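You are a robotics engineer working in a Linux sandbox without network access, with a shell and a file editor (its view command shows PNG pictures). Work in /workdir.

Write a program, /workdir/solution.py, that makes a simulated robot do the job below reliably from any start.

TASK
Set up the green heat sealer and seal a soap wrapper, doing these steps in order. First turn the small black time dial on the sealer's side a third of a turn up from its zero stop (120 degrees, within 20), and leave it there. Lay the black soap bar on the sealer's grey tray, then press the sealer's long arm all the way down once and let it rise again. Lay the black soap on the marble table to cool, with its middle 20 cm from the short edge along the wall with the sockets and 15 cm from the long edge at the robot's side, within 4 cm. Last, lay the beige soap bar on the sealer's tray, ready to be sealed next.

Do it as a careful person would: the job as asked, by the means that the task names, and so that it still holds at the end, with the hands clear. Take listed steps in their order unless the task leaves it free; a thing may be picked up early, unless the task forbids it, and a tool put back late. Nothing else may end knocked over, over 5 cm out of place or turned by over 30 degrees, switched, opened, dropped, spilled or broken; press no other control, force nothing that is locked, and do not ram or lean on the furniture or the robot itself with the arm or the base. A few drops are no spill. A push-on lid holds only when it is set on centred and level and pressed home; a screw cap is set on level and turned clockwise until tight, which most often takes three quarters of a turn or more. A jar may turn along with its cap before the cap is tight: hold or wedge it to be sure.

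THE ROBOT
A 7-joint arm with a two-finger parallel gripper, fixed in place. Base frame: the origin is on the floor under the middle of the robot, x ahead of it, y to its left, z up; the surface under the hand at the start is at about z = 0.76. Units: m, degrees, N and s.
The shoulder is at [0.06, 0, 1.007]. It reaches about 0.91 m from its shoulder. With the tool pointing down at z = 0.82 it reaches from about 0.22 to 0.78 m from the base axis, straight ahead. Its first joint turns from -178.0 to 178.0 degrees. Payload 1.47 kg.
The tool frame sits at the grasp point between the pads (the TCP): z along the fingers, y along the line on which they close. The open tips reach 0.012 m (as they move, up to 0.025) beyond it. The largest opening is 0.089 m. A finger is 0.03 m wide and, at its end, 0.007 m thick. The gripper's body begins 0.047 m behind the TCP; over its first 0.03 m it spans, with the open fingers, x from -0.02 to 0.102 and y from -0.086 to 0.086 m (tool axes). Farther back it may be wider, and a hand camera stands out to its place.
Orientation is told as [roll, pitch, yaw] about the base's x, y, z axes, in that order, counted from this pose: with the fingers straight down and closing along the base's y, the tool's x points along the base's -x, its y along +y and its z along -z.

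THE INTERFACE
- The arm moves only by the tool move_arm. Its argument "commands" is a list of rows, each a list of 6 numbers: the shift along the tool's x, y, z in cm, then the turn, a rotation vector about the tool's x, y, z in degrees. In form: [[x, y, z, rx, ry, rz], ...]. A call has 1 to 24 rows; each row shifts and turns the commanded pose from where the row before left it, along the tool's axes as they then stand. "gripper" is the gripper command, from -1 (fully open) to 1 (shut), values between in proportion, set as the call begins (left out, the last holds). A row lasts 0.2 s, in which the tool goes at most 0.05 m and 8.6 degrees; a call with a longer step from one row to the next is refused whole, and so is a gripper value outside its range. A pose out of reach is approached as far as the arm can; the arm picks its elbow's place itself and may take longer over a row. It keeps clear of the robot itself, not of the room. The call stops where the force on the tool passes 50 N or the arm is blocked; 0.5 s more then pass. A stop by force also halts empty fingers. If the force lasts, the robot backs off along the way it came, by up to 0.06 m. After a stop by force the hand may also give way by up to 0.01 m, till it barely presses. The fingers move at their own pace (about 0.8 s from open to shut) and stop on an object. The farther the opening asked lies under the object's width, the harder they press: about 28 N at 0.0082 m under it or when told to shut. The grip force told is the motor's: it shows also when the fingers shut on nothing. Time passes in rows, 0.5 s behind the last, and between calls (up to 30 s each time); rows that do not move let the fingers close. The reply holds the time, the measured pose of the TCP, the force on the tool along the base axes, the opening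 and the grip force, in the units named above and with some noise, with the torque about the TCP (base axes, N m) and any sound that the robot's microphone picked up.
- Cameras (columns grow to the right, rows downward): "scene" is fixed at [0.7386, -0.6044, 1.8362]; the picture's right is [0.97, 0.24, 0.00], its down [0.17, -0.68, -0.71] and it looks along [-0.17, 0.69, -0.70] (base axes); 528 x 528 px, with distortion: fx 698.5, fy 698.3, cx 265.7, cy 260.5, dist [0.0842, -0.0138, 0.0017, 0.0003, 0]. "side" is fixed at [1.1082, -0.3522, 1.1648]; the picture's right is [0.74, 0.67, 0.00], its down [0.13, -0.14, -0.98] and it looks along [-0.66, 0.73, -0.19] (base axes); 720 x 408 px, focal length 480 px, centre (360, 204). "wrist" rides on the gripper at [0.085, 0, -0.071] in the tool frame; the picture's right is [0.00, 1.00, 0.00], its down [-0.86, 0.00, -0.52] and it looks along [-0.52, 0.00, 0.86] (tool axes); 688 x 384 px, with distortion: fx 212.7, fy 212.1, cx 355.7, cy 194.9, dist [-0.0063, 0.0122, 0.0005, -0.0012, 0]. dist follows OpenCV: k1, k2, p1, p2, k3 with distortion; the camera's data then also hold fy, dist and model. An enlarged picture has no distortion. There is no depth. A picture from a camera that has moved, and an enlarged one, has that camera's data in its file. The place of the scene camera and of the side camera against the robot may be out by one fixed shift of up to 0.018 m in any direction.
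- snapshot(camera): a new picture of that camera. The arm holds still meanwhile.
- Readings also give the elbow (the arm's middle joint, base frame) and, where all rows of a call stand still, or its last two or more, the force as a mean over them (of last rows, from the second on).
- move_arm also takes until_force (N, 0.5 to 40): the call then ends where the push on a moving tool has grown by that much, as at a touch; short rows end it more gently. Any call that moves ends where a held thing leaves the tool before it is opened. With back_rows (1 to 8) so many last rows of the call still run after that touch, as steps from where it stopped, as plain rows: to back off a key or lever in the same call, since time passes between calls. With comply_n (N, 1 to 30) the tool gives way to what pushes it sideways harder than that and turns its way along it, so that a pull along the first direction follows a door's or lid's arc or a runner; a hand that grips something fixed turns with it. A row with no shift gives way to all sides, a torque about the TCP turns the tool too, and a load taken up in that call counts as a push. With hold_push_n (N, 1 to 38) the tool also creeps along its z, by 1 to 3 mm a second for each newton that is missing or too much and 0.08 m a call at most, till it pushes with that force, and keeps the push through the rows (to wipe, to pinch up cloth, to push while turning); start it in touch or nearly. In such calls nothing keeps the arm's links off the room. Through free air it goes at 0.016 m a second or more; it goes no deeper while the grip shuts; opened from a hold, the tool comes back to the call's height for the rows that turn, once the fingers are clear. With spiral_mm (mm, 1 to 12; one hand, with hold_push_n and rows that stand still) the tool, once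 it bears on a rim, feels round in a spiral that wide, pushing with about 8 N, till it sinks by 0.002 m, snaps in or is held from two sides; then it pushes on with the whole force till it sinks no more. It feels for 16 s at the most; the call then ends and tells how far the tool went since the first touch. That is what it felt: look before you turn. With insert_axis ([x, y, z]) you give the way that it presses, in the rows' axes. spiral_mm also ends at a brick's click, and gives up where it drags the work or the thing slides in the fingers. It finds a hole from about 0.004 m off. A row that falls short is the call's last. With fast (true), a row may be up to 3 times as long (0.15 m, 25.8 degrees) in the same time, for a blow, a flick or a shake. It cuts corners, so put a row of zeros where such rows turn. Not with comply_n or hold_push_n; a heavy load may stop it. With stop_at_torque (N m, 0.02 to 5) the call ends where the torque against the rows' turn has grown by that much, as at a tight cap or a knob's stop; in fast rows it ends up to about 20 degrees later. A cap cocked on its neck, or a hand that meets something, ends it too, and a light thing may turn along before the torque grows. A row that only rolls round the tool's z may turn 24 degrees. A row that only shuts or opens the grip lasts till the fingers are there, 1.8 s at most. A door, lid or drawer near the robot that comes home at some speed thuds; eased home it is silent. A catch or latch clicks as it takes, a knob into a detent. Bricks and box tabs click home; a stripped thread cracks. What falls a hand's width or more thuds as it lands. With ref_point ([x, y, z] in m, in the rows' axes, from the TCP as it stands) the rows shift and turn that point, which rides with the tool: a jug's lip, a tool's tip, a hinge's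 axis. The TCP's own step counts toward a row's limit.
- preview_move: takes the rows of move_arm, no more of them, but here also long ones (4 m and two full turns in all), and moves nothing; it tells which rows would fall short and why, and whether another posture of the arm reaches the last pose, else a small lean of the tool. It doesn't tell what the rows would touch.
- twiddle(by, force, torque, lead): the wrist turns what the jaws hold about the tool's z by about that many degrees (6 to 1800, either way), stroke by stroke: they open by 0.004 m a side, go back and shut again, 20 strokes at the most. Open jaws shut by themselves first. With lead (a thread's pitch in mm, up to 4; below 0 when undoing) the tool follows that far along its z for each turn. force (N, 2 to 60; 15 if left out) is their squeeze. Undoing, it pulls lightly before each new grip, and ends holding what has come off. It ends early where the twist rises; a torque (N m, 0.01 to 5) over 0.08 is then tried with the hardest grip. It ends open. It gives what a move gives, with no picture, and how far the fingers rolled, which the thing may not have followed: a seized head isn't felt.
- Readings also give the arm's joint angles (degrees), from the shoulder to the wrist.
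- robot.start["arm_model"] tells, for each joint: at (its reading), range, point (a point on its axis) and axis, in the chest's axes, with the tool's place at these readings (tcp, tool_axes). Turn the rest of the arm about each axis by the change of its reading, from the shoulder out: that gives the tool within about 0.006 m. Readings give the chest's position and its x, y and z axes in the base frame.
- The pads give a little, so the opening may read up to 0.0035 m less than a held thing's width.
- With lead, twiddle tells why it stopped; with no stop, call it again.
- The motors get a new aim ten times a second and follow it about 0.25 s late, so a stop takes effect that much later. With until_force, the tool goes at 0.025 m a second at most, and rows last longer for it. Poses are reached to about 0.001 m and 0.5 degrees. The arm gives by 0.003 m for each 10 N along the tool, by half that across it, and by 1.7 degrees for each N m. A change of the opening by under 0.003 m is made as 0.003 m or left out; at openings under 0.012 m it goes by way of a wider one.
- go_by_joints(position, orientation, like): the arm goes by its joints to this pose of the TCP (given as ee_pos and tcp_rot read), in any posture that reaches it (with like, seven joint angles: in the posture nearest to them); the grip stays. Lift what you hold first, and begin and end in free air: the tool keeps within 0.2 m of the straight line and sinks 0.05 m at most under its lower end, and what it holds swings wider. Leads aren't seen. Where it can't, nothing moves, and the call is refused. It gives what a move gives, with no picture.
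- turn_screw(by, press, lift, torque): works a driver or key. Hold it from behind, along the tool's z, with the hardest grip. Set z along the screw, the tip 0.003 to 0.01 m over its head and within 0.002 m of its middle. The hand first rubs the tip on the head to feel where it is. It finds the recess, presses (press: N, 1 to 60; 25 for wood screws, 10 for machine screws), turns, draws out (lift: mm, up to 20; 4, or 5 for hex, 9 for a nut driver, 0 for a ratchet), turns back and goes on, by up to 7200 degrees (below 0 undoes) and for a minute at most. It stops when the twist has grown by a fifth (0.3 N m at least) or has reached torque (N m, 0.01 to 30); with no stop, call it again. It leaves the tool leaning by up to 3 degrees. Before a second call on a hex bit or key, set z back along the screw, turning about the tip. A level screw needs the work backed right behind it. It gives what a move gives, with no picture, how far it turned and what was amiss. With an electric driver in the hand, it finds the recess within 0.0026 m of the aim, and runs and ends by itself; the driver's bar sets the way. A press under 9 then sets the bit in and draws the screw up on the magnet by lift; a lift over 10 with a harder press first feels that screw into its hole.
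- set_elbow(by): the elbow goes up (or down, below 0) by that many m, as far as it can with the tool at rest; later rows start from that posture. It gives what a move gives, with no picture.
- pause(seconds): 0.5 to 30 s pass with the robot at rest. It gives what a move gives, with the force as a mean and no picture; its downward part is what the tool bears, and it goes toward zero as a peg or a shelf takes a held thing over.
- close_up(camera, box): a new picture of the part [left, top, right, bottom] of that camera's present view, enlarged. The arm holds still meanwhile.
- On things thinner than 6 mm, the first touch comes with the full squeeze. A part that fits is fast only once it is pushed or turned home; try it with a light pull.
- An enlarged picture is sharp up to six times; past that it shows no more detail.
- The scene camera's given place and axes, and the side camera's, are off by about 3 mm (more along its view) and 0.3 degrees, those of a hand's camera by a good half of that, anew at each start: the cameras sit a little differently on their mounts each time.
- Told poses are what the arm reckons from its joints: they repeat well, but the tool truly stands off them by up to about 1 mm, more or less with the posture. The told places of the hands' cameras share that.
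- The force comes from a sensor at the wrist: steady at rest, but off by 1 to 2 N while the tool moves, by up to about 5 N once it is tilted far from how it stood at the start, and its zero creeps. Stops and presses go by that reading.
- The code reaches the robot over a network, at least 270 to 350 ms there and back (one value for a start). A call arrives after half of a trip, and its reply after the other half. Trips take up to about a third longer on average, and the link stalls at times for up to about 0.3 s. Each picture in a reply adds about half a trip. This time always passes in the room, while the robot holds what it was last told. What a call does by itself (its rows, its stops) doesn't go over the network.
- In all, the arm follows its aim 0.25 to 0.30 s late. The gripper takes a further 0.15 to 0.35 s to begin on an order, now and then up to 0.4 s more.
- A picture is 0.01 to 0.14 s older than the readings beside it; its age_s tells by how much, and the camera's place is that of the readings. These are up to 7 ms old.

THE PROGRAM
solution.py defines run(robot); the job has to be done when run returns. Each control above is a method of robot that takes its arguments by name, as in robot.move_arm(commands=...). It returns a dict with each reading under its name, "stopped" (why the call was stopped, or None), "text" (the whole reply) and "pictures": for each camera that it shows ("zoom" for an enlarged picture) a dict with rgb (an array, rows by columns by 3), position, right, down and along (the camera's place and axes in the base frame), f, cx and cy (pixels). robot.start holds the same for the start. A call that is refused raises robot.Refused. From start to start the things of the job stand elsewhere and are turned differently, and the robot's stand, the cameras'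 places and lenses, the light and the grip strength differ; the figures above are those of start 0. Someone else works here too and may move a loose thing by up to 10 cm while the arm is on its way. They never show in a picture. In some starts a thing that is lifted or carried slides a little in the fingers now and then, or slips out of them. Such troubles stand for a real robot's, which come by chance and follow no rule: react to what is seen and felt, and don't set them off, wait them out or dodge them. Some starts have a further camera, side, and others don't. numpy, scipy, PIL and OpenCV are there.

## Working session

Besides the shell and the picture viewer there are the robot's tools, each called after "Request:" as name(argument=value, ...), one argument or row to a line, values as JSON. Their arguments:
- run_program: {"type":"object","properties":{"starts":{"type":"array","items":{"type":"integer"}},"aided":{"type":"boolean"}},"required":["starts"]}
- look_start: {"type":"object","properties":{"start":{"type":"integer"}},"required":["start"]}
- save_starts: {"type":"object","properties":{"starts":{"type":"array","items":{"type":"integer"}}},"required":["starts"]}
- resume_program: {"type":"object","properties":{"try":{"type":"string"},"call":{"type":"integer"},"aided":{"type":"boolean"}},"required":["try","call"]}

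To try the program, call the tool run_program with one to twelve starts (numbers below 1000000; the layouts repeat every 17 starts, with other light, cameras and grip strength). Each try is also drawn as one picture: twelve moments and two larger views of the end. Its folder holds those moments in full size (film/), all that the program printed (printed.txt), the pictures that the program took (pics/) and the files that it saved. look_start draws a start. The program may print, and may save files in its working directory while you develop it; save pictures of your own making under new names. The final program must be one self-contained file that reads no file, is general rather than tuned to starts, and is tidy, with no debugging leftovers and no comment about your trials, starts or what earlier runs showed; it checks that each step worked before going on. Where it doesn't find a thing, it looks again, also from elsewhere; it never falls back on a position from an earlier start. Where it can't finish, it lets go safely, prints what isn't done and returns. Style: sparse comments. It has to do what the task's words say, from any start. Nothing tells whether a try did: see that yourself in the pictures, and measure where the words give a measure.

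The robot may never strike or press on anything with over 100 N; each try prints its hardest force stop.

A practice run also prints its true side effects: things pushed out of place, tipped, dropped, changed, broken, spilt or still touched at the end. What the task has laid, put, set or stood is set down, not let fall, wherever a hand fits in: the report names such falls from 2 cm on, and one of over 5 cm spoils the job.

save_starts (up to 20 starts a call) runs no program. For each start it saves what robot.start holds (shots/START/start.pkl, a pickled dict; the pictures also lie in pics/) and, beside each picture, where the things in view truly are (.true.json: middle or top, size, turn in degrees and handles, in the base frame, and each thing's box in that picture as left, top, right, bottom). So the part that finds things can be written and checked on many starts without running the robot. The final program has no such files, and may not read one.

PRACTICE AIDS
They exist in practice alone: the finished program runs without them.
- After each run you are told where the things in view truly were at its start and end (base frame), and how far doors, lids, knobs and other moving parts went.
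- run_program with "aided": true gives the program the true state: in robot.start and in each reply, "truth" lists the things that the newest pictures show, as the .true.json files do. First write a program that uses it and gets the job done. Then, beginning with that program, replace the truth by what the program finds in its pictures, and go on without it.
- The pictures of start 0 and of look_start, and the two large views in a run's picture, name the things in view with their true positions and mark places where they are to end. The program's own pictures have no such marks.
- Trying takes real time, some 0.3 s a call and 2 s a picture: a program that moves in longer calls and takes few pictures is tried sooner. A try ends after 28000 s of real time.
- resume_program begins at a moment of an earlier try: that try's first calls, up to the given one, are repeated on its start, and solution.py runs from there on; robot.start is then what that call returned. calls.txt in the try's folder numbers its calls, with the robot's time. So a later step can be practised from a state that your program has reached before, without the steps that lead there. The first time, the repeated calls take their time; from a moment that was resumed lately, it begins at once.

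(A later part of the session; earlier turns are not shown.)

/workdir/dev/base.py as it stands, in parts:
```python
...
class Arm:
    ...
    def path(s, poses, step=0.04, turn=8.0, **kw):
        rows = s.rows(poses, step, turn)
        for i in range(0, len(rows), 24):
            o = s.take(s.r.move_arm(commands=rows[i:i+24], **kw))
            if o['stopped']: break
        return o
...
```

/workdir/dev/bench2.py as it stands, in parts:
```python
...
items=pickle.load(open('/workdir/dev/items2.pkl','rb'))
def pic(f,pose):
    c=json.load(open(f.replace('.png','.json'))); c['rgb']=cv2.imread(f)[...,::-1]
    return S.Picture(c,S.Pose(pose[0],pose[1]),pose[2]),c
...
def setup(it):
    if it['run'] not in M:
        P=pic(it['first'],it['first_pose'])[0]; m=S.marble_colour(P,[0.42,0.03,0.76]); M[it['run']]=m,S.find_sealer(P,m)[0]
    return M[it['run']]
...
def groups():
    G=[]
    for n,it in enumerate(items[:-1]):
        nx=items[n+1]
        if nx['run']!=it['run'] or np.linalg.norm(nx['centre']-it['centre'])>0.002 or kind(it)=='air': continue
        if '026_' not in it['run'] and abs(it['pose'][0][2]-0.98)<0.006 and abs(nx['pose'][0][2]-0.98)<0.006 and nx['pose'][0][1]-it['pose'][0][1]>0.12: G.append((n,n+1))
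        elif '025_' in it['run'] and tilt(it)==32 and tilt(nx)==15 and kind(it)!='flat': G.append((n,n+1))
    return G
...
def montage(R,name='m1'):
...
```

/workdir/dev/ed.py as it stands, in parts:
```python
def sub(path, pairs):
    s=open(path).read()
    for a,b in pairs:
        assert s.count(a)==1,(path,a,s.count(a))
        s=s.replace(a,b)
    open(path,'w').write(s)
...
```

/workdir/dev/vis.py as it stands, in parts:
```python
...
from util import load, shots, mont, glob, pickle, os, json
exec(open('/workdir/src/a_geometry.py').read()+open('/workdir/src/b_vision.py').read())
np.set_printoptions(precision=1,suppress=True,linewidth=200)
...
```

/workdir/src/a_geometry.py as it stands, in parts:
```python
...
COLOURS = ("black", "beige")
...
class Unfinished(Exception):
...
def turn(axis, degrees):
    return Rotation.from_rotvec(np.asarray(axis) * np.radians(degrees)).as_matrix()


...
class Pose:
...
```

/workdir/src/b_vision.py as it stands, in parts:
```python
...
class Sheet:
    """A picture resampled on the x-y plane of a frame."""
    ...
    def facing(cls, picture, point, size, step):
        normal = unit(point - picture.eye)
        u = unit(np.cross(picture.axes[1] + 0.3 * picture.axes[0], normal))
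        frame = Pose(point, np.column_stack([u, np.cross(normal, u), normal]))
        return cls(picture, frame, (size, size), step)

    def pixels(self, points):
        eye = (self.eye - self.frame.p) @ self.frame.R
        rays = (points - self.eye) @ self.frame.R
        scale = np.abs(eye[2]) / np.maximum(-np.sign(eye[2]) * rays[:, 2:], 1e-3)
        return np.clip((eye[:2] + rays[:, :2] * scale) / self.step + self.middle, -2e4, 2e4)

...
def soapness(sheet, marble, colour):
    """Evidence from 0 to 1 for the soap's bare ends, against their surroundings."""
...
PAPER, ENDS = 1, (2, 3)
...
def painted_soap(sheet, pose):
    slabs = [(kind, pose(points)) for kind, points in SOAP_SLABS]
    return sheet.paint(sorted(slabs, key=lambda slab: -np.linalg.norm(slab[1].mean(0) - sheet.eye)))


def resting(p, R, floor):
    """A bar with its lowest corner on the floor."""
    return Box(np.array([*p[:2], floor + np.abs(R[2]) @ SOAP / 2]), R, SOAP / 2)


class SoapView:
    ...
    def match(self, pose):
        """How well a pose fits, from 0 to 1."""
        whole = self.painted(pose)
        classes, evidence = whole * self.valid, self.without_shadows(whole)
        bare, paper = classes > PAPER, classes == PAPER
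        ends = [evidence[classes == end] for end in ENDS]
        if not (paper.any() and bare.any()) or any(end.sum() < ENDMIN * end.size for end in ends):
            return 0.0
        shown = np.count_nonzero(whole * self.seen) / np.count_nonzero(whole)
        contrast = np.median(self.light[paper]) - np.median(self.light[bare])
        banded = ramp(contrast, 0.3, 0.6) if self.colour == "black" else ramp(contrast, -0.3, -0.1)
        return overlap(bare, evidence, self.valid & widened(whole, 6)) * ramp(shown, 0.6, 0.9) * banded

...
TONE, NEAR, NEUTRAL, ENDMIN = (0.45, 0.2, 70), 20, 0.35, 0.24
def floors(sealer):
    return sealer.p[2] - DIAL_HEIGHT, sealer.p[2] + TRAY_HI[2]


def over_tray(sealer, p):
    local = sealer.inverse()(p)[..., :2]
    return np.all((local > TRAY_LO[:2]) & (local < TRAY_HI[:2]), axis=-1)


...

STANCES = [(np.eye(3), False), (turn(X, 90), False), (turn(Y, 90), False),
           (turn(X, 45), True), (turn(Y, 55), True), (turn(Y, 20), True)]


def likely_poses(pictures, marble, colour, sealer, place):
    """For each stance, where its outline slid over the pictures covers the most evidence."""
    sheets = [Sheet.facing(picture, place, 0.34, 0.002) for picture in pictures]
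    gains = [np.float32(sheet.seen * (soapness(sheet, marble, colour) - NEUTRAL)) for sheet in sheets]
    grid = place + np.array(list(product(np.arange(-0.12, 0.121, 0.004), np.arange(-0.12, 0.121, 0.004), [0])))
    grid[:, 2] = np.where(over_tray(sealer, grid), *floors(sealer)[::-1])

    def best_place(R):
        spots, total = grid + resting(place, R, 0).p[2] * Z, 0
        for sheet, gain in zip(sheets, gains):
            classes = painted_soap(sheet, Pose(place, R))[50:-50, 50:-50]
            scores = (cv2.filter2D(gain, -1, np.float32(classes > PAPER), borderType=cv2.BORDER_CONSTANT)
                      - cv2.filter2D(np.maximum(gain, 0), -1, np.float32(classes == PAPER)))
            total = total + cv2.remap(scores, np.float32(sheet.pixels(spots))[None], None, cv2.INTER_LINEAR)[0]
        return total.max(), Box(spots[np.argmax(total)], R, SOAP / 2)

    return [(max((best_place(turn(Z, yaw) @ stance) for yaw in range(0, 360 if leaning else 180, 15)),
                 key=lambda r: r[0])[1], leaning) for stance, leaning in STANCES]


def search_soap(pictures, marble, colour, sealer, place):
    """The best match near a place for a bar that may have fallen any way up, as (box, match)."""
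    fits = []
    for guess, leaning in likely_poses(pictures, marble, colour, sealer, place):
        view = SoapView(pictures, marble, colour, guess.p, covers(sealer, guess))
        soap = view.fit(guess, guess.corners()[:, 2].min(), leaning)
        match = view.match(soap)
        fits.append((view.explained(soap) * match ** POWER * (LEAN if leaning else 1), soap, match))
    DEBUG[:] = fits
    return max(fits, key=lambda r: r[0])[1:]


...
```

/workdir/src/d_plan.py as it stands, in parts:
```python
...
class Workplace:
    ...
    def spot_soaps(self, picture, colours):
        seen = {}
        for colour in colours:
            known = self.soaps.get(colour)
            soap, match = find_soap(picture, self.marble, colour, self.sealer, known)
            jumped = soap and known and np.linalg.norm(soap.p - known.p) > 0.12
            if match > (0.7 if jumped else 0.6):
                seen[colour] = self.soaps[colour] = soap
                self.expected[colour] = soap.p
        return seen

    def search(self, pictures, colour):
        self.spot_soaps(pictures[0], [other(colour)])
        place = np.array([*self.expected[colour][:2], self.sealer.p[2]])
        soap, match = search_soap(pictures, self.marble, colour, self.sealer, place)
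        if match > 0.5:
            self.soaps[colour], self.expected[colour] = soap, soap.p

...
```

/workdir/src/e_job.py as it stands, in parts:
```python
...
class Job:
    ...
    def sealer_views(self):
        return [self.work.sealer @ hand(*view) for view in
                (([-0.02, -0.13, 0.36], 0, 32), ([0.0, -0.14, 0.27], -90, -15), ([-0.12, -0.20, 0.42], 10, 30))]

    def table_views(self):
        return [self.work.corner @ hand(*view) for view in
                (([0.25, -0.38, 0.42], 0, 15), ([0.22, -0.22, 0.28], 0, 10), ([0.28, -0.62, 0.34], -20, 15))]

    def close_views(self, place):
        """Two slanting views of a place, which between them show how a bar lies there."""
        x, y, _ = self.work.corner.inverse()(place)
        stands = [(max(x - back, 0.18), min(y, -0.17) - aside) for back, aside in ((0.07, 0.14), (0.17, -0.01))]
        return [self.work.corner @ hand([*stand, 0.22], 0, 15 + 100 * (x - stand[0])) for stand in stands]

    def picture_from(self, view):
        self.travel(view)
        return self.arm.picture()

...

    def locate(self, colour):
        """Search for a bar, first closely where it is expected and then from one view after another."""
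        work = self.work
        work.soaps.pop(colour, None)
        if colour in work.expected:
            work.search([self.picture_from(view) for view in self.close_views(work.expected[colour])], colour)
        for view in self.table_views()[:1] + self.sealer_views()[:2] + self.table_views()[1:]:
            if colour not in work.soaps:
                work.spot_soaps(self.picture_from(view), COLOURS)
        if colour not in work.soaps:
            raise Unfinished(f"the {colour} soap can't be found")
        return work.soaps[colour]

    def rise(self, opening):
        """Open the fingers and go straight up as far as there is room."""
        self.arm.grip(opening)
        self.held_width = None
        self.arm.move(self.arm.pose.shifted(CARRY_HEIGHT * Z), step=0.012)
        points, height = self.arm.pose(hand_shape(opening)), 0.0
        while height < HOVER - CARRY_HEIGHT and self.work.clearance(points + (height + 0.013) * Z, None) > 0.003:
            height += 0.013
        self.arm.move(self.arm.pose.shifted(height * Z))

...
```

```bash
cd /workdir && python dev/dbrief.py 027 all; echo; grep -n -A40 DROP runs/027_start2/dev.log | cut -c1-230 | head -70
```

```text
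027_start0 3 drops 
   D-bl loc #56(0.623,0.250,0.788 y-144 t135) away-be pick ok away-bl NUDGE T[-0.040.] loc #87(0.591,0.242,0.772 y-154 t180) away-bl NUDGE T[-0.-0.07] loc #98(0.592,0.173,0.772 y-153 t180) pick ok loc pick ok  
   D-bl loc #141(0.639,0.220,0.772 y-168 t180) away-bl NUDGE T[-0.0676-0.0181] loc #152(0.573,0.202,0.772 y-168 t180) pick ok loc pick ok  
   D-bl loc #193(0.645,0.249,0.787 y-107 t90) away-bl NUDGE T[-0.035-0.0606] loc #204(0.614,0.193,0.787 y-107 t90) away-bl NUDGE B[-0.0520.03] loc #217(0.583,0.203,0.772 y-107 t0) pick ok
027_start1 1 drops 
   D-be loc #22(0.661,0.239,0.802 y4 t73) FAILED the beige soap can't be found
027_start2 1 drops 
   D-bl loc #22(0.573,0.230,0.772 y118 t180) FAILED the black soap can't be found
027_start3 3 drops 
   D-bl loc #35(0.633,0.170,0.800 y93 t90) away-bl NUDGE B[-0.060.] loc #46(0.589,0.167,0.772 y4 t180) pick ok loc pick ok  
   D-bl loc #89(0.639,0.237,0.787 y59 t90) away-bl NUDGE T[-0.0495-0.0495] loc #100(0.593,0.191,0.787 y59 t90) away-bl NUDGE B[-0.0580.0155] loc #111(0.566,0.207,0.772 y59 t0) pick ok pick ok  
   D-bl loc #148(0.665,0.231,0.787 y88 t90) away-bl NUDGE none away-be pick #153(0.665,0.231,0.787 y88 t90) ok away-bl NUDGE none away-be pick #172(0.665,0.231,0.787 y88 t90) ok away-bl NUDGE none away-be pick #190(0.665,0.231,0.787 y88 t90) ok away-bl NUDGE none away-be pick #208(0.665,0.231,0.787 y88 t90) ok away-bl NUDGE none away-be pick #226(0.665,0.231,0.787 y88 t90) ok away-bl NUDGE none away-be pick #244(0.665,0.231,0.787 y88 t90) ok away-bl NUDGE none away-be pick #262(0.665,0.231,0.787 y88 t90) ok away-bl NUDGE none away-be pick #280(0.665,0.231,0.787 y88 t90) ok away-bl NUDGE none away-be pick #298(0.665,0.231,0.787 y88 t90) ok away-bl NUDGE none away-be pick #316(0.665,0.231,0.787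 y88 t90) ok away-bl NUDGE none away-be pick #334(0.665,0.231,0.787 y88 t90) ok away-bl NUDGE none away-be pick #352(0.665,0.231,0.787 y88 t90) ok away-bl NUDGE none away-be pick #370(0.665,0.231,0.787 y88 t90) ok FAILED the black soap doesn't get to its place
027_start4 4 drops 
   D-bl loc #22(0.642,0.200,0.772 y57 t0) away-bl NUDGE T[-0.070.] loc #33(0.574,0.201,0.772 y57 t0) pick ok pick ok  
   D-bl loc #70(0.631,0.251,0.788 y46 t136) away-bl NUDGE T[-0.035-0.0606] loc #81(0.636,0.248,0.772 y33 t180) away-bl NUDGE T[-0.0495-0.0495] loc #92(0.589,0.199,0.772 y33 t180) pick ok pick ok  
   D-bl loc #129(0.432,0.245,0.772 y93 t180) pick ok loc pick ok  
   D-bl loc #170(0.631,0.213,0.787 y-35 t90) away-bl NUDGE B[-0.0636-0.0636] loc #181(0.613,0.188,0.772 y-35 t0) pick ok
027_start5 3 drops 
   D-bl loc #22(0.604,0.175,0.772 y92 t180) pick ok loc pick ok  
   D-bl loc #65(0.585,0.233,0.772 y-155 t180) pick ok loc pick ok loc pick ok loc pick ok loc pick ok  
   D-bl loc #164(0.638,0.229,0.772 y-63 t180) away-bl NUDGE T[-0.0606-0.035] loc pick ok #188(0.364,0.250,0.806 y-46 t180) loc
027_start6 1 drops 
   D-bl loc #33(0.573,0.227,0.772 y-47 t180) FAILED the black soap can't be found
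027_start7 4 drops 
   D-bl loc #22(0.691,0.178,0.772 y123 t0) away-bl NUDGE T[-0.0495-0.0495] loc #33(0.643,0.132,0.772 y123 t0) pick ok pick ok  
   D-bl loc #70(0.695,0.193,0.787 y-106 t90) away-be pick loc away-be pick ok away-bl NUDGE T[-0.0606-0.035] loc #111(0.695,0.189,0.787 y-108 t90) away-bl NUDGE T[-0.035-0.0606] loc #122(0.664,0.133,0.787 y-108 t90) away-bl NUDGE B[-0.04240.0424] loc #133(0.632,0.144,0.772 y-108 t180) pick ok loc pick ok  
   D-bl loc #174(0.673,0.185,0.772 y176 t180) away-bl NUDGE T[-0.0181-0.0676] loc #185(0.655,0.122,0.772 y-177 t180) pick ok loc pick ok  
   D-bl loc #226(0.632,0.187,0.787 y-130 t90) away-bl NUDGE B[-0.07790.045] loc #239(0.607,0.193,0.772 y-137 t0) pick ok
drops, failures [20, 4]

42:        DROP black [ 0.0514 -0.1195  0.0817]
43-        #17 move_ 1 {'gripper': 1.0} t 39.4 [0.7121, 0.2072, 0.8777] F [0.36, -0.32, 0.29] w 0.0 22.2 q [-11, 41, 38, 88, -36, 44, 22]  
44-      < lay ['black'] False
45-      > rise 0.0690
46-        #18 move_ 1 {'gripper': -0.55} t 41.5 [0.7121, 0.2071, 0.8776] F [0.37, -0.35, 0.29] w 0.0691 0.0 q [-11, 41, 38, 88, -36, 44, 22]  
47-        #19 move_ 3  t 43.0 [0.7127, 0.2072, 0.9128] F [0.2, -0.2, 0.2] w 0.0691 0.0 q [-12, 39, 39, 86, -33, 48, 21]  
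48-        #20 move_ 2  t 44.2 [0.712, 0.2071, 0.9778] F [0.4, -0.5, -0.1] w 0.0691 0.0 q [-12, 35, 41, 80, -29, 56, 18]  
49-      > locate black
50-        > travel <[0.6437 0.0664 0.98  ] h0.6 t22.0 l0.0>
51-          #21 move_ 6 {'gripper': -1.0} t 46.3 [0.6434, 0.067, 0.9795] F [0.1, -0.3, 0.3] w 0.0888 0.1 q [-36, 11, 45, 113, -16, 38, 17]  
52-        #22 snapshot [('sealer time', 0.0), ('soap bar', [0.573, 0.23, 0.772], 118.0, 180), ('sealer arm', 22.0), ('soap bar', [0.426, 0.38, 0.772], -138.0, 0)]
53-        > travel <[0.542  0.2153 0.98  ] h0.6 t32.0 l0.0>
54-          #23 move_ 7 {'gripper': -1.0} t 49.1 [0.5431, 0.2144, 0.9797] F [0.6, -1.1, 0.5] w 0.0888 0.0 q [-31, -10, 56, 133, -14, 25, 38]  
55-        #24 snapshot [('sealer time', 0.0), ('soap bar', [0.573, 0.23, 0.772], 118.0, 180), ('sealer arm', 22.0), ('soap bar', [0.426, 0.38, 0.772], -138.0, 0)]
56-        < find_soap ['beige'] (None, 0.0000)
57-        < search_soap ['black'] (<[0.576  0.2324 0.772 ] h112.7 t-0.0 l0.0>, 0.1738)
58-        > travel <[0.4669 0.0679 1.18  ] h0.6 t15.0 l0.0>
59-          > unwind 
60-            #25 move_ 10  t 54.0 [0.4671, 0.0682, 1.1799] F [0.3, -0.6, 0.1] w 0.0888 0.1 q [-18, -37, 24, 124, 5, 60, 18]  
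61-            #26 go_by 0  t 55.6 [0.4673, 0.0679, 1.1799] F [0.0, -0.7, -0.3] w 0.0888 0.0 q [9, -22, 2, 108, -2, 79, 10]  
62-          #27 move_ 1 {'gripper': -1.0} t 56.7 [0.4661, 0.0679, 1.1794] F [0.2, -0.2, 0.4] w 0.0888 0.0 q [9, -22, 2, 108, -2, 80, 10]  
63-        #28 snapshot [('sealer time', 0.0), ('soap bar', [0.573, 0.23, 0.772], 118.0, 180), ('sealer arm', 22.0), ('soap bar', [0.426, 0.38, 0.772], -138.0, 0)]
64-        < find_soap ['black'] (<[0.5718 0.2309 0.772 ] h115.7 t-0.0 l0.0>, 0.5576)
65-        < find_soap ['beige'] (<[0.4259 0.3801 0.772 ] h42.4 t-0.0 l0.0>, 0.7768)
66-        > travel <[0.5948 0.1676 1.15  ] h-0.9 t32.0 l0.0>
67-          #29 move_ 6 {'gripper': -1.0} t 59.9 [0.595, 0.1675, 1.1507] F [0.0, -0.6, 0.1] w 0.0888 0.0 q [9, -6, 11, 106, -13, 51, 27]  
68-        #30 snapshot [('sealer time', 0.0), ('soap bar', [0.573, 0.23, 0.772], 118.0, 180), ('sealer arm', 22.0), ('soap bar', [0.426, 0.38, 0.772], -138.0, 0)]
69-        < find_soap ['black'] (<[0.5745 0.2324 0.772 ] h116.9 t-0.0 l0.0>, 0.5515)
70-        < find_soap ['beige'] (None, 0.0000)
71-        > travel <[0.6146 0.1573 1.06  ] h-90.9 t-15.0 l0.0>
72-          #31 move_ 15 {'gripper': -1.0} t 64.6 [0.6152, 0.1567, 1.0604] F [0.2, -0.4, -0.1] w 0.0888 0.0 q [4, 17, 7, 82, 13, 78, 100]  
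73-        #32 snapshot [('sealer time', 0.0), ('soap bar', [0.573, 0.23, 0.772], 118.0, 180), ('sealer arm', 22.0), ('soap bar', [0.426, 0.38, 0.772], -138.0, 0)]
74-        < find_soap ['black'] (<[0.5741 0.2317 0.772 ] h116.7 t-0.0 l0.0>, 0.5551)
75-        < find_soap ['beige'] (<[0.4297 0.3805 0.772 ] h42.5 t-0.0 l0.0>, 0.7883)
76-        > travel <[0.4351 0.2275 1.04  ] h0.6 t10.0 l0.0>
77-          #33 move_ 14 {'gripper': -1.0} t 69.3 [0.4348, 0.2268, 1.04] F [0.4, 0.0, 0.3] w 0.0888 0.1 q [15, -15, 16, 123, -1, 63, 31]  
78-        #34 snapshot [('sealer time', 0.0), ('soap bar', [0.573, 0.23, 0.772], 118.0, 180), ('sealer arm', 22.0), ('soap bar', [0.426, 0.38, 0.772], -138.0, 0)]
79-        < find_soap ['black'] (<[0.5718 0.2311 0.772 ] h117.4 t-0.0 l0.0>, 0.5462)
80-        < find_soap ['beige'] (<[0.426  0.3799 0.772 ] h41.7 t-0.0 l0.0>, 0.8129)
81-        > travel <[ 0.4995 -0.1718  1.1   ] h-19.4 t15.0 l0.0>
82-          #35 move_ 15 {'gripper': -1.0} t 74.0 [0.4984, -0.1725, 1.1002] F [-0.2, -0.6, 0.2] w 0.0888 0.0 q [-4, -14, -16, 114, -4, 65, 1]  
```

```bash
cd /workdir && python dev/items2.py 025 027 && python dev/bench2.py
```

```text
619 [(('black', 0, np.float64(0.77)), 211), (('black', 90, np.float64(0.79)), 112), (('black', 180, np.float64(0.77)), 91), (('black', 0, np.float64(0.83)), 71), (('black', 180, np.float64(0.83)), 36), (('black', 90, np.float64(0.8)), 15), (('beige', 0, np.float64(0.77)), 14), (('beige', 0, np.float64(0.83)), 12), (('black', 0, np.float64(0.86)), 8), (('black', 0, np.float64(0.81)), 7), (('black', 135, np.float64(0.79)), 7), (('beige', 73, np.float64(0.8)), 7), (('black', 180, np.float64(0.86)), 5), (('black', 2, np.float64(0.77)), 4), (('black', 180, np.float64(0.81)), 3), (('beige', 90, np.float64(0.79)), 2), (('black',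 1, np.float64(0.81)), 2), (('black', 136, np.float64(0.79)), 2), (('black', 1, np.float64(0.86)), 1), (('beige', 0, np.float64(0.86)), 1), (('beige', 0, np.float64(0.81)), 1), (('black', 2, np.float64(0.86)), 1), (('black', 0, np.float64(0.87)), 1), (('black', 0, np.float64(0.8)), 1), (('black', 1, np.float64(0.87)), 1), (('black', 180, np.float64(0.8)), 1), (('black', 179, np.float64(0.81)), 1), (('black', 179, np.float64(0.87)), 1)]
('beige', 'lean') n 1 right 1 match [0.85 0.85 0.85] err [3. 3.]
('black', 'edge') n 14 right 13 match [0.43 0.75 0.76] err [ 3. 18.]
('black', 'end') n 2 right 2 match [0.76 0.78 0.8 ] err [1. 2.]
('black', 'flat') n 11 right 11 match [0.74 0.83 0.85] err [3. 4.]
('black', 'flip') n 20 right 20 match [0.01 0.76 0.78] err [3. 5.]
('black', 'lean') n 2 right 2 match [0.77 0.77 0.77] err [4. 4.]
('black', 'tray') n 6 right 6 match [0.75 0.78 0.79] err [2. 3.]
time [1.274 1.368]
579 black edge [(625, 0.43, 18), (534, 0.3, 2), (0, 0.0, 48), (346, 0.25, 3), (226, 0.44, 23), (313, 0.28, 9)]
551 black flip [(24, 0.01, 3), (0, 0.0, 16), (0, 0.0, 38), (0, 0.0, 13), (0, 0.0, 6), (0, 0.0, 4)]
340 black flip [(249, 0.15, 2), (11, 0.02, 16), (0, 0.0, 36), (156, 0.13, 2), (123, 0.11, 1), (166, 0.13, 2)]
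```

View /workdir/dev/m1.png

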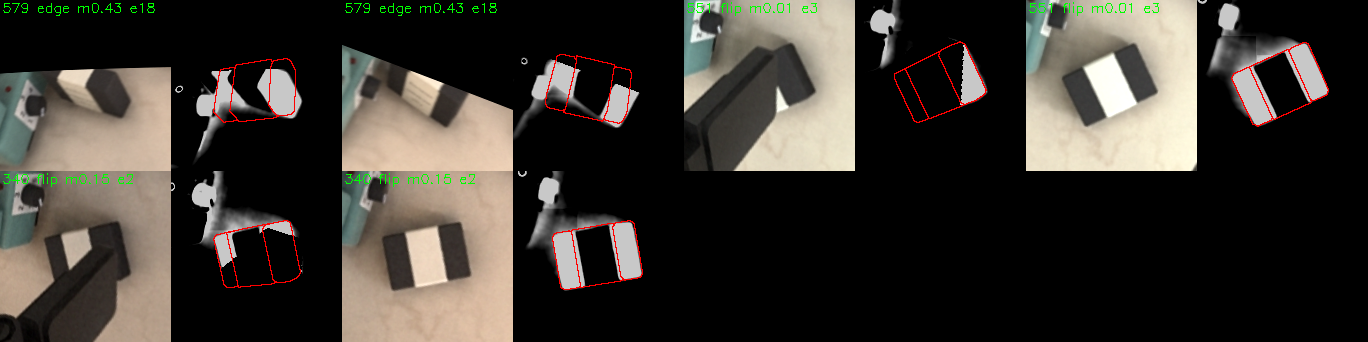

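```bash
cd /workdir && for s in 1 6; do echo == $s; grep -A70 DROP runs/027_start$s/dev.log | grep -E "DROP|search_soap|find_soap \['$( [ $s = 1 ] && echo beige || echo black )|snapshot" | cut -c1-200 | head -14; done
```

```text
== 1
        DROP beige [ 0.0586 -0.0663  0.0801]
        #22 snapshot [('sealer time', 0.0), ('soap bar', [0.554, 0.074, 0.772], -6.0, 0), ('sealer arm', 22.0), ('soap bar', [0.661, 0.239, 0.802], 4.0, 73)]
        #24 snapshot [('sealer time', 0.0), ('soap bar', [0.554, 0.074, 0.772], -6.0, 0), ('sealer arm', 22.0), ('soap bar', [0.661, 0.239, 0.802], 4.0, 73)]
        < search_soap ['beige'] (<[0.7008 0.2455 0.83  ] h5.9 t-0.0 l0.0>, 0.0000)
        #26 snapshot [('sealer time', 0.0), ('soap bar', [0.554, 0.074, 0.772], -6.0, 0), ('sealer arm', 22.0), ('soap bar', [0.661, 0.239, 0.802], 4.0, 73)]
        < find_soap ['beige'] (<[0.6635 0.2545 0.772 ] h17.7 t-0.0 l0.0>, 0.3443)
        #28 snapshot [('sealer time', 0.0), ('soap bar', [0.554, 0.074, 0.772], -6.0, 0), ('sealer arm', 22.0), ('soap bar', [0.661, 0.239, 0.802], 4.0, 73)]
        < find_soap ['beige'] (None, 0.0000)
        #30 snapshot [('sealer time', 0.0), ('soap bar', [0.554, 0.074, 0.772], -6.0, 0), ('sealer arm', 22.0), ('soap bar', [0.661, 0.239, 0.802], 4.0, 73)]
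        < find_soap ['beige'] (None, 0.0000)
        #32 snapshot [('sealer time', 0.0), ('soap bar', [0.554, 0.074, 0.772], -6.0, 0), ('sealer arm', 22.0), ('soap bar', [0.661, 0.239, 0.802], 4.0, 73)]
        < find_soap ['beige'] (None, 0.0000)
        #34 snapshot [('sealer time', 0.0), ('soap bar', [0.554, 0.074, 0.772], -6.0, 0), ('sealer arm', 22.0), ('soap bar', [0.661, 0.239, 0.802], 4.0, 73)]
        < find_soap ['beige'] (<[0.6672 0.261  0.772 ] h47.9 t-0.0 l0.0>, 0.3359)
== 6
        DROP black [ 0.0375 -0.0593  0.0991]
        #33 snapshot [('sealer time', -0.0), ('soap bar', [0.573, 0.227, 0.772], -47.0, 180), ('sealer arm', 22.0), ('soap bar', [0.488, -0.014, 0.772], -85.0, 0)]
        #35 snapshot [('sealer time', -0.0), ('soap bar', [0.573, 0.227, 0.772], -47.0, 180), ('sealer arm', 22.0), ('soap bar', [0.488, -0.014, 0.772], -85.0, 0)]
        < search_soap ['black'] (<[0.62   0.1912 0.772 ] h146.1 t-0.0 l0.0>, 0.0000)
        #37 snapshot [('sealer time', -0.0), ('soap bar', [0.573, 0.227, 0.772], -47.0, 180), ('sealer arm', 22.0), ('soap bar', [0.488, -0.014, 0.772], -85.0, 0)]
        < find_soap ['black'] (<[0.5732 0.23   0.772 ] h132.5 t-0.0 l0.0>, 0.5622)
        #39 snapshot [('sealer time', -0.0), ('soap bar', [0.573, 0.227, 0.772], -47.0, 180), ('sealer arm', 22.0), ('soap bar', [0.488, -0.014, 0.772], -85.0, 0)]
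        < find_soap ['black'] (<[0.5741 0.2311 0.772 ] h132.1 t-0.0 l0.0>, 0.5600)
        #41 snapshot [('sealer time', -0.0), ('soap bar', [0.573, 0.227, 0.772], -47.0, 180), ('sealer arm', 22.0), ('soap bar', [0.488, -0.014, 0.772], -85.0, 0)]
        < find_soap ['black'] (<[0.5746 0.227  0.772 ] h132.0 t-0.0 l0.0>, 0.5569)
        #43 snapshot [('sealer time', -0.0), ('soap bar', [0.573, 0.227, 0.772], -47.0, 180), ('sealer arm', 22.0), ('soap bar', [0.488, -0.014, 0.772], -85.0, 0)]
        < find_soap ['black'] (<[0.573  0.2306 0.772 ] h131.7 t-0.0 l0.0>, 0.5528)
        #45 snapshot [('sealer time', -0.0), ('soap bar', [0.573, 0.227, 0.772], -47.0, 180), ('sealer arm', 22.0), ('soap bar', [0.488, -0.014, 0.772], -85.0, 0)]
        < find_soap ['black'] (<[0.5733 0.2287 0.772 ] h130.9 t-0.0 l0.0>, 0.5855)
```

```bash
cd /workdir && grep -A3 DROP runs/027_start1/dev.log | cut -c1-160; grep -B3 -A3 "plan_nudge.*None" runs/027_start3/dev.log | head -12 | cut -c1-200
cat > dev/x1.py <<'E'
import sys; sys.path.insert(0,'/workdir/dev')
from bench2 import *
g=[g for g in groups() if '027_start1' in items[g[0]]['run']][0]
it=items[g[0]]; marble,sealer=setup(it); Ps=[pic(items[n]['f'],items[n]['pose'])[0] for n in g]
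R=[]
for place in ([0.72,0.25,0.79],[0.75,0.24,0.79],[0.70,0.24,0.79],[0.66,0.24,0.79]):
    s,m=S.search_soap(Ps,marble,'beige',sealer,np.array(place)); print(place,[(round(a),round(float(m),2),np.round(s.p,3)) for a,s,m in S.DEBUG])
    R.append(dict(n=g[0],g=g,kind='lean',m=m,e=np.linalg.norm(s.p-it['centre']),s=(s.p,s.R)))
montage(R)
E
python dev/x1.py
```

```text
        DROP beige [ 0.0586 -0.0663  0.0801]
        #17 move_ 1 {'gripper': 1.0} t 33.7 [0.7291, 0.2347, 0.8775] F [0.38, -1.18, -0.76] w 0.0 14.5 q [-4, 44, 32, 80, -28, 44, 9]  
      < lay ['beige'] False
      > rise 0.0690
    > clear_away black
      < plan_grasp ['black'] None
      > nudge black
        < plan_nudge ['black'] None
      < nudge ['black'] False
    < clear_away ['black'] False
    > clear_away beige
--
    > clear_away black
      < plan_grasp ['black'] None
      > nudge black
        < plan_nudge ['black'] None
[0.72, 0.25, 0.79] [(0, 0.0, array([0.701, 0.248, 0.83 ])), (0, 0.0, array([0.693, 0.253, 0.845])), (0, 0.0, array([0.671, 0.243, 0.8  ])), (0, 0.0, array([0.699, 0.246, 0.834])), (1710, 0.85, array([0.661, 0.242, 0.803])), (0, 0.0, array([0.698, 0.248, 0.835]))]
[0.75, 0.24, 0.79] [(0, 0.0, array([0.701, 0.244, 0.83 ])), (0, 0.0, array([0.693, 0.253, 0.845])), (0, 0.0, array([0.67 , 0.242, 0.8  ])), (0, 0.0, array([0.694, 0.252, 0.846])), (0, 0.0, array([0.681, 0.24 , 0.804])), (0, 0.0, array([0.698, 0.249, 0.836]))]
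[0.7, 0.24, 0.79] [(0, 0.0, array([0.7  , 0.248, 0.83 ])), (0, 0.0, array([0.692, 0.252, 0.845])), (0, 0.0, array([0.67 , 0.242, 0.8  ])), (0, 0.0, array([0.696, 0.25 , 0.843])), (1699, 0.85, array([0.662, 0.242, 0.802])), (0, 0.0, array([0.699, 0.248, 0.835]))]
[0.66, 0.24, 0.79] [(0, 0.0, array([0.7  , 0.248, 0.83 ])), (0, 0.0, array([0.634, 0.252, 0.787])), (0, 0.0, array([0.67 , 0.242, 0.8  ])), (0, 0.0, array([0.699, 0.245, 0.835])), (1695, 0.85, array([0.661, 0.243, 0.803])), (0, 0.0, array([0.699, 0.248, 0.835]))]
```

View /workdir/dev/m1.png

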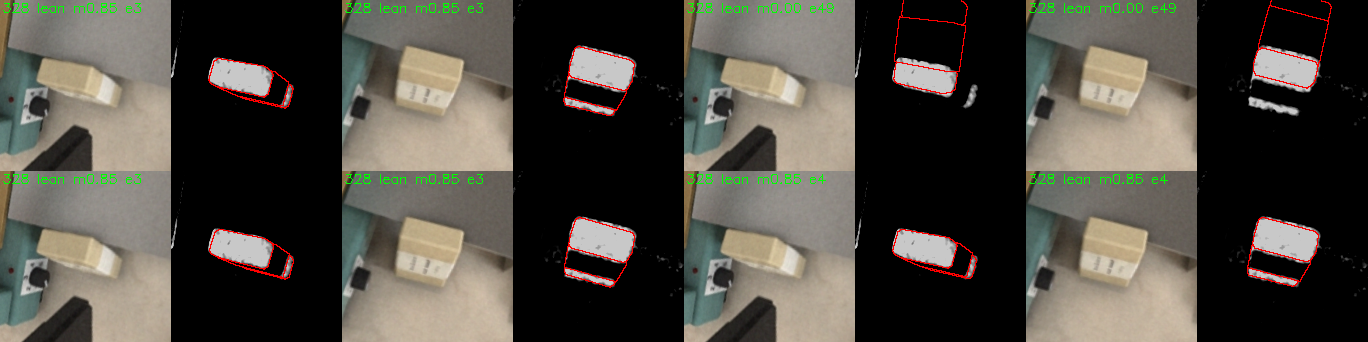

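```bash
cd /workdir && cat dev/ed.py && python - <<'E'
import sys; sys.path.insert(0,'dev')
from ed import *
sub('src/b_vision.py','''        shown = np.count_nonzero(whole * self.seen) / np.count_nonzero(whole)
''','''        shown = len(self.sheets) * np.count_nonzero(whole * self.seen) / np.count_nonzero(whole)
''')
s=open('src/b_vision.py').read()
a=s.index('STANCES = '); b=s.index('def search_soap')
s=s[:a]+'''STANCES = [(np.eye(3), False), (turn(X, 90), False), (turn(Y, 90), False),
           (turn(X, 45), True), (turn(Y, 20), True), (turn(Y, 45), True), (turn(Y, 70), True)]


def likely_poses(pictures, marble, colour, sealer, place):
    """For each stance and floor, where the bar's outline slid over the pictures covers the most evidence."""
    sheets = [Sheet.facing(picture, place, 0.34, 0.002) for picture in pictures]
    gains = [np.float32(sheet.seen * (soapness(sheet, marble, colour) - NEUTRAL)) for sheet in sheets]
    steps = np.arange(-0.12, 0.121, 0.004)
    grid = place + np.array(list(product(steps, steps, [0])))
    high = over_tray(sealer, grid)
    grid[:, 2] = np.where(high, *floors(sealer)[::-1])

    def scores(R):
        spots, total = grid + resting(place, R, 0).p[2] * Z, 0
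        for sheet, gain in zip(sheets, gains):
            classes = painted_soap(sheet, Pose(place, R))[50:-50, 50:-50]
            covered = (cv2.filter2D(gain, -1, np.float32(classes > PAPER), borderType=cv2.BORDER_CONSTANT)
                       - cv2.filter2D(np.maximum(gain, 0), -1, np.float32(classes == PAPER)))
            total = total + cv2.remap(covered, np.float32(sheet.pixels(spots))[None], None, cv2.INTER_LINEAR)[0]
        return total

    for stance, leaning in STANCES:
        turns = [turn(Z, yaw) @ stance for yaw in range(0, 360 if leaning else 180, 15)]
        table = np.array([scores(R) for R in turns])
        for cells in filter(np.any, [~high] if leaning else [~high, high]):
            k, cell = np.unravel_index(np.argmax(np.where(cells, table, -np.inf)), table.shape)
            yield resting(grid[cell], turns[k], grid[cell, 2]), leaning


'''+s[b:]
open('src/b_vision.py','w').write(s)

sub('src/d_plan.py','''                seen[colour] = self.soaps[colour] = soap
                self.expected[colour] = soap.p
''','''                seen[colour] = self.soaps[colour] = soap
            if colour in seen or not known and match > 0.25:
                self.expected[colour] = soap.p
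''')
s=open('src/e_job.py').read()
a=s.index('    def locate('); b=s.index('    def rise(')
s=s[:a]+'''    def locate(self, colour):
        """Search for a bar: closely wherever it is expected or glimpsed, else from one wide view after another."""
        work, searched = self.work, []
        work.soaps.pop(colour, None)
        views = self.table_views()[:1] + self.sealer_views()[:2] + self.table_views()[1:]
        while colour not in work.soaps:
            place = work.expected.get(colour)
            if place is not None and all(np.linalg.norm(place - old) > 0.03 for old in searched):
                searched.append(place)
                work.search([self.picture_from(view) for view in self.close_views(place)], colour)
            elif views:
                work.spot_soaps(self.picture_from(views.pop(0)), COLOURS)
            else:
                raise Unfinished(f"the {colour} soap can't be found")
        return work.soaps[colour]

'''+s[b:]
open('src/e_job.py','w').write(s)
E
./build.sh dev/hooks.py dev/drops.py; head -20 dev/v1.py; python dev/x1.py | cut -c1-60; python dev/bench2.py; cat dev/n1.py
```

```text
def sub(path, pairs):
    s=open(path).read()
    for a,b in pairs:
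        assert s.count(a)==1,(path,a,s.count(a))
        s=s.replace(a,b)
    open(path,'w').write(s)
def between(path,a,b):
    s=open(path).read(); i=s.index(a); return s[i:s.index(b,i)]
1515 solution.py
import sys; sys.path.insert(0,'/workdir/dev'); sys.path.insert(0,'/workdir')
from util import *
import importlib.util
src=''.join(open('/workdir/src/'+f).read() for f in sorted(os.listdir('/workdir/src')) if f.endswith('.py'))
import types; S=types.ModuleType('S'); sys.modules['S']=S; exec(src,S.__dict__)
def pics(run):
    L=pickle.load(open(run+'/log.pkl','rb'))
    fs=sorted(f for f in glob.glob(run+'/pics/*.png') if '/000_' not in f)
    assert len(fs)==len(L),(len(fs),len(L))
    out={}
    for f,(name,truth,p,R,w) in zip(fs,L):
        c=json.load(open(f.replace('.png','.json'))); c['rgb']=cv2.imread(f)[...,::-1]
        out[os.path.basename(f)[:3]]=(S.Picture(c,S.Pose(p,R),w),c,truth)
    return out
if __name__=='__main__':
    P=pics('/workdir/runs/011_start5')
    marble=S.marble_colour(P['004'][0],[0.42,0.03,0.76]); print(marble)
    rows=[]
    for k,spot in (('119',(0.48,0.018,0.772)),('121',(0.48,0.018,0.772)),('157',(0.756,0.23,0.83)),('098',(0.48,0.018,0.772))):
        pic,c,_=P[k]
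[0.72, 0.25, 0.79] [(0, 0.0, array([0.701, 0.248, 0.83 ])), 
[0.75, 0.24, 0.79] [(0, 0.0, array([0.701, 0.244, 0.83 ])), 
[0.7, 0.24, 0.79] [(0, 0.0, array([0.7  , 0.248, 0.83 ])), (
[0.66, 0.24, 0.79] [(0, 0.0, array([0.7  , 0.248, 0.83 ])), 
('beige', 'lean') n 1 right 1 match [0.85 0.85 0.85] err [3. 3.]
('black', 'edge') n 14 right 13 match [0.43 0.75 0.76] err [ 3. 18.]
('black', 'end') n 2 right 2 match [0.76 0.78 0.8 ] err [1. 2.]
('black', 'flat') n 11 right 11 match [0.74 0.83 0.85] err [3. 4.]
('black', 'flip') n 20 right 20 match [0.01 0.76 0.78] err [3. 5.]
('black', 'lean') n 2 right 2 match [0.77 0.77 0.77] err [4. 4.]
('black', 'tray') n 6 right 6 match [0.75 0.78 0.79] err [2. 3.]
time [1.308 1.485]
579 black edge [(625, 0.43, 18), (534, 0.3, 2), (0, 0.0, 48), (346, 0.25, 3), (226, 0.44, 23), (313, 0.28, 9)]
551 black flip [(24, 0.01, 3), (0, 0.0, 16), (0, 0.0, 38), (0, 0.0, 13), (0, 0.0, 6), (0, 0.0, 4)]
340 black flip [(249, 0.15, 2), (11, 0.02, 16), (0, 0.0, 36), (156, 0.13, 2), (123, 0.11, 1), (166, 0.13, 2)]
import os; os.environ['OMP_NUM_THREADS']='1'; os.environ['OPENBLAS_NUM_THREADS']='1'
import sys; sys.path.insert(0,'/workdir/dev')
from t10 import *
from multiprocessing import Pool
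W={i:world(i) for i in (1,4,7,8,10,12)}; S0={i:dict(W[i].soaps) for i in W}
ST={'flat':np.eye(3),'edge':turn(X,90),'end':turn(Y,90)}
def sweep(w,poses,shape):
    d=(1,'')
    for a,e in zip(poses,poses[1:]):
        for p in w.arm.between(a,e,0.006,3):
            pts=p(shape); local=w.sealer.inverse()(pts)
            d=min([d,(w.wall_room(pts),'wall'),(w.plugs.distance(pts).min(),'plug')]+[(part.distance(local).min(),k) for k,part in sealer_boxes().items()])
    return d
def trial(seed):
    rng=np.random.default_rng(seed); i=list(W)[seed%len(W)]; w=W[i]; w.soaps=dict(S0[i]); col='black'
    zone=rng.choice(sys.argv[3:]); st=rng.choice(['flat','flat','edge','end'] if zone!='tray' else ['flat']*5+['edge'])
    while True:
        R=turn(Z,rng.uniform(0,360))@ST[st]; h=np.abs(R[2])@SOAP/2
        xy={'nook':lambda:(rng.uniform(-0.03,0.075),rng.uniform(-0.17,-0.02)),'hinge':lambda:(rng.uniform(-0.12,-0.02),rng.uniform(-0.06,0.08)),'tray':lambda:(rng.uniform(0.065,0.2),rng.uniform(-0.15,0.02))}[zone]()
        b=Box(w.sealer([*xy,h+(TRAY_HI[2] if zone=='tray' else -DIAL_HEIGHT)]),R,SOAP/2); pts=b.samples(0.007)
        parts=[p for k,p in zip(list(sealer_boxes())+['o'],w.boxes(col)) if not(zone=='tray' and k=='tray')]
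        if min(p.distance(pts).min() for p in parts)>0.001 and w.clutter.distance(pts).min()>0.002: break
    w.soaps[col]=b; note=[]; spots=w.cooling_spots if zone=='tray' else w.tray_spots; t0=time.time()
    for _ in range(5):
        g=w.plan_grasp(col,spots()) or w.plan_grasp(col,w.spare_spots())
        if g:
            held=g.inverse()@w.soaps[col]; shape=np.vstack([hand_shape(g.width),held.samples()]); w.arm.pose=g.shifted(CARRY_HEIGHT*Z)
            pl=w.plan_placing(col,g,held,spots())[1] or w.plan_placing(col,g,held,w.spare_spots())[1]
            try: d=sweep(w,[g.shifted(0.006*Z),w.arm.pose]+w.route(pl.shifted(CARRY_HEIGHT*Z),shape,0.018,col),shape)
            except Unfinished: d=(-1,'noroute')
            note.append('grip' if d[0]>0.002 else 'HIT %s %.3f'%(d[1],d[0])); break
        pl=w.plan_nudge(col)
        if pl is None: note.append('NOPLAN ways=%d'%len(list(w.ways_out(col)))); break
        start,shift,behind=pl; s=w.soaps[col]; note.append('%s%d/%d'%('B' if behind else 'T',bearing(shift),1000*np.linalg.norm(shift)))
        w.arm.pose=hand([0.47,0.03,1.1],0,15)
        try: d=sweep(w,[w.arm.pose]+w.route(start.shifted(HOVER*Z),hand_shape(0.0),0.03)+[start,start.shifted(shift),start.shifted(shift+CARRY_HEIGHT*Z)],hand_shape(0.0))
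        except Unfinished: d=(-1,'noroute')
        if d[0]<0.002: note.append('HIT %s %.3f'%(d[1],d[0]))
        if standing(s) and abs(unit(shift)@s.R[:,2])>0.6:
            n=s.R[:,2]*np.sign(shift@s.R[:,2]); hh=np.abs(s.R[2])@SOAP/2
            w.soaps[col]=Box(s.p+n*(hh+0.012)-(hh-0.012)*Z,turn(np.cross(Z,n),90)@s.R,SOAP/2)
        else: w.soaps[col]=s.shifted(shift)
    return seed,i,zone,st,np.round(xy,3),round(bearing(R[:,1]))%180,note,round(time.time()-t0,1)
if __name__=='__main__':
    with Pool(2) as P: R=P.map(trial,range(int(sys.argv[1]),int(sys.argv[2])),4)
    import collections
    print(collections.Counter((r[2],r[3],len(r[6])) for r in R if r[6][-1]=='grip')); print('time',np.percentile([r[7] for r in R],[50,90,100]))
    for r in R:
        if r[6][-1]!='grip' or any('HIT' in n for n in r[6]) or len(r[6])>3: print(*r)Traceback (most recent call last):
  File "<stdin>", line 3, in <module>
TypeError: sub() takes 2 positional arguments but 3 were given
```

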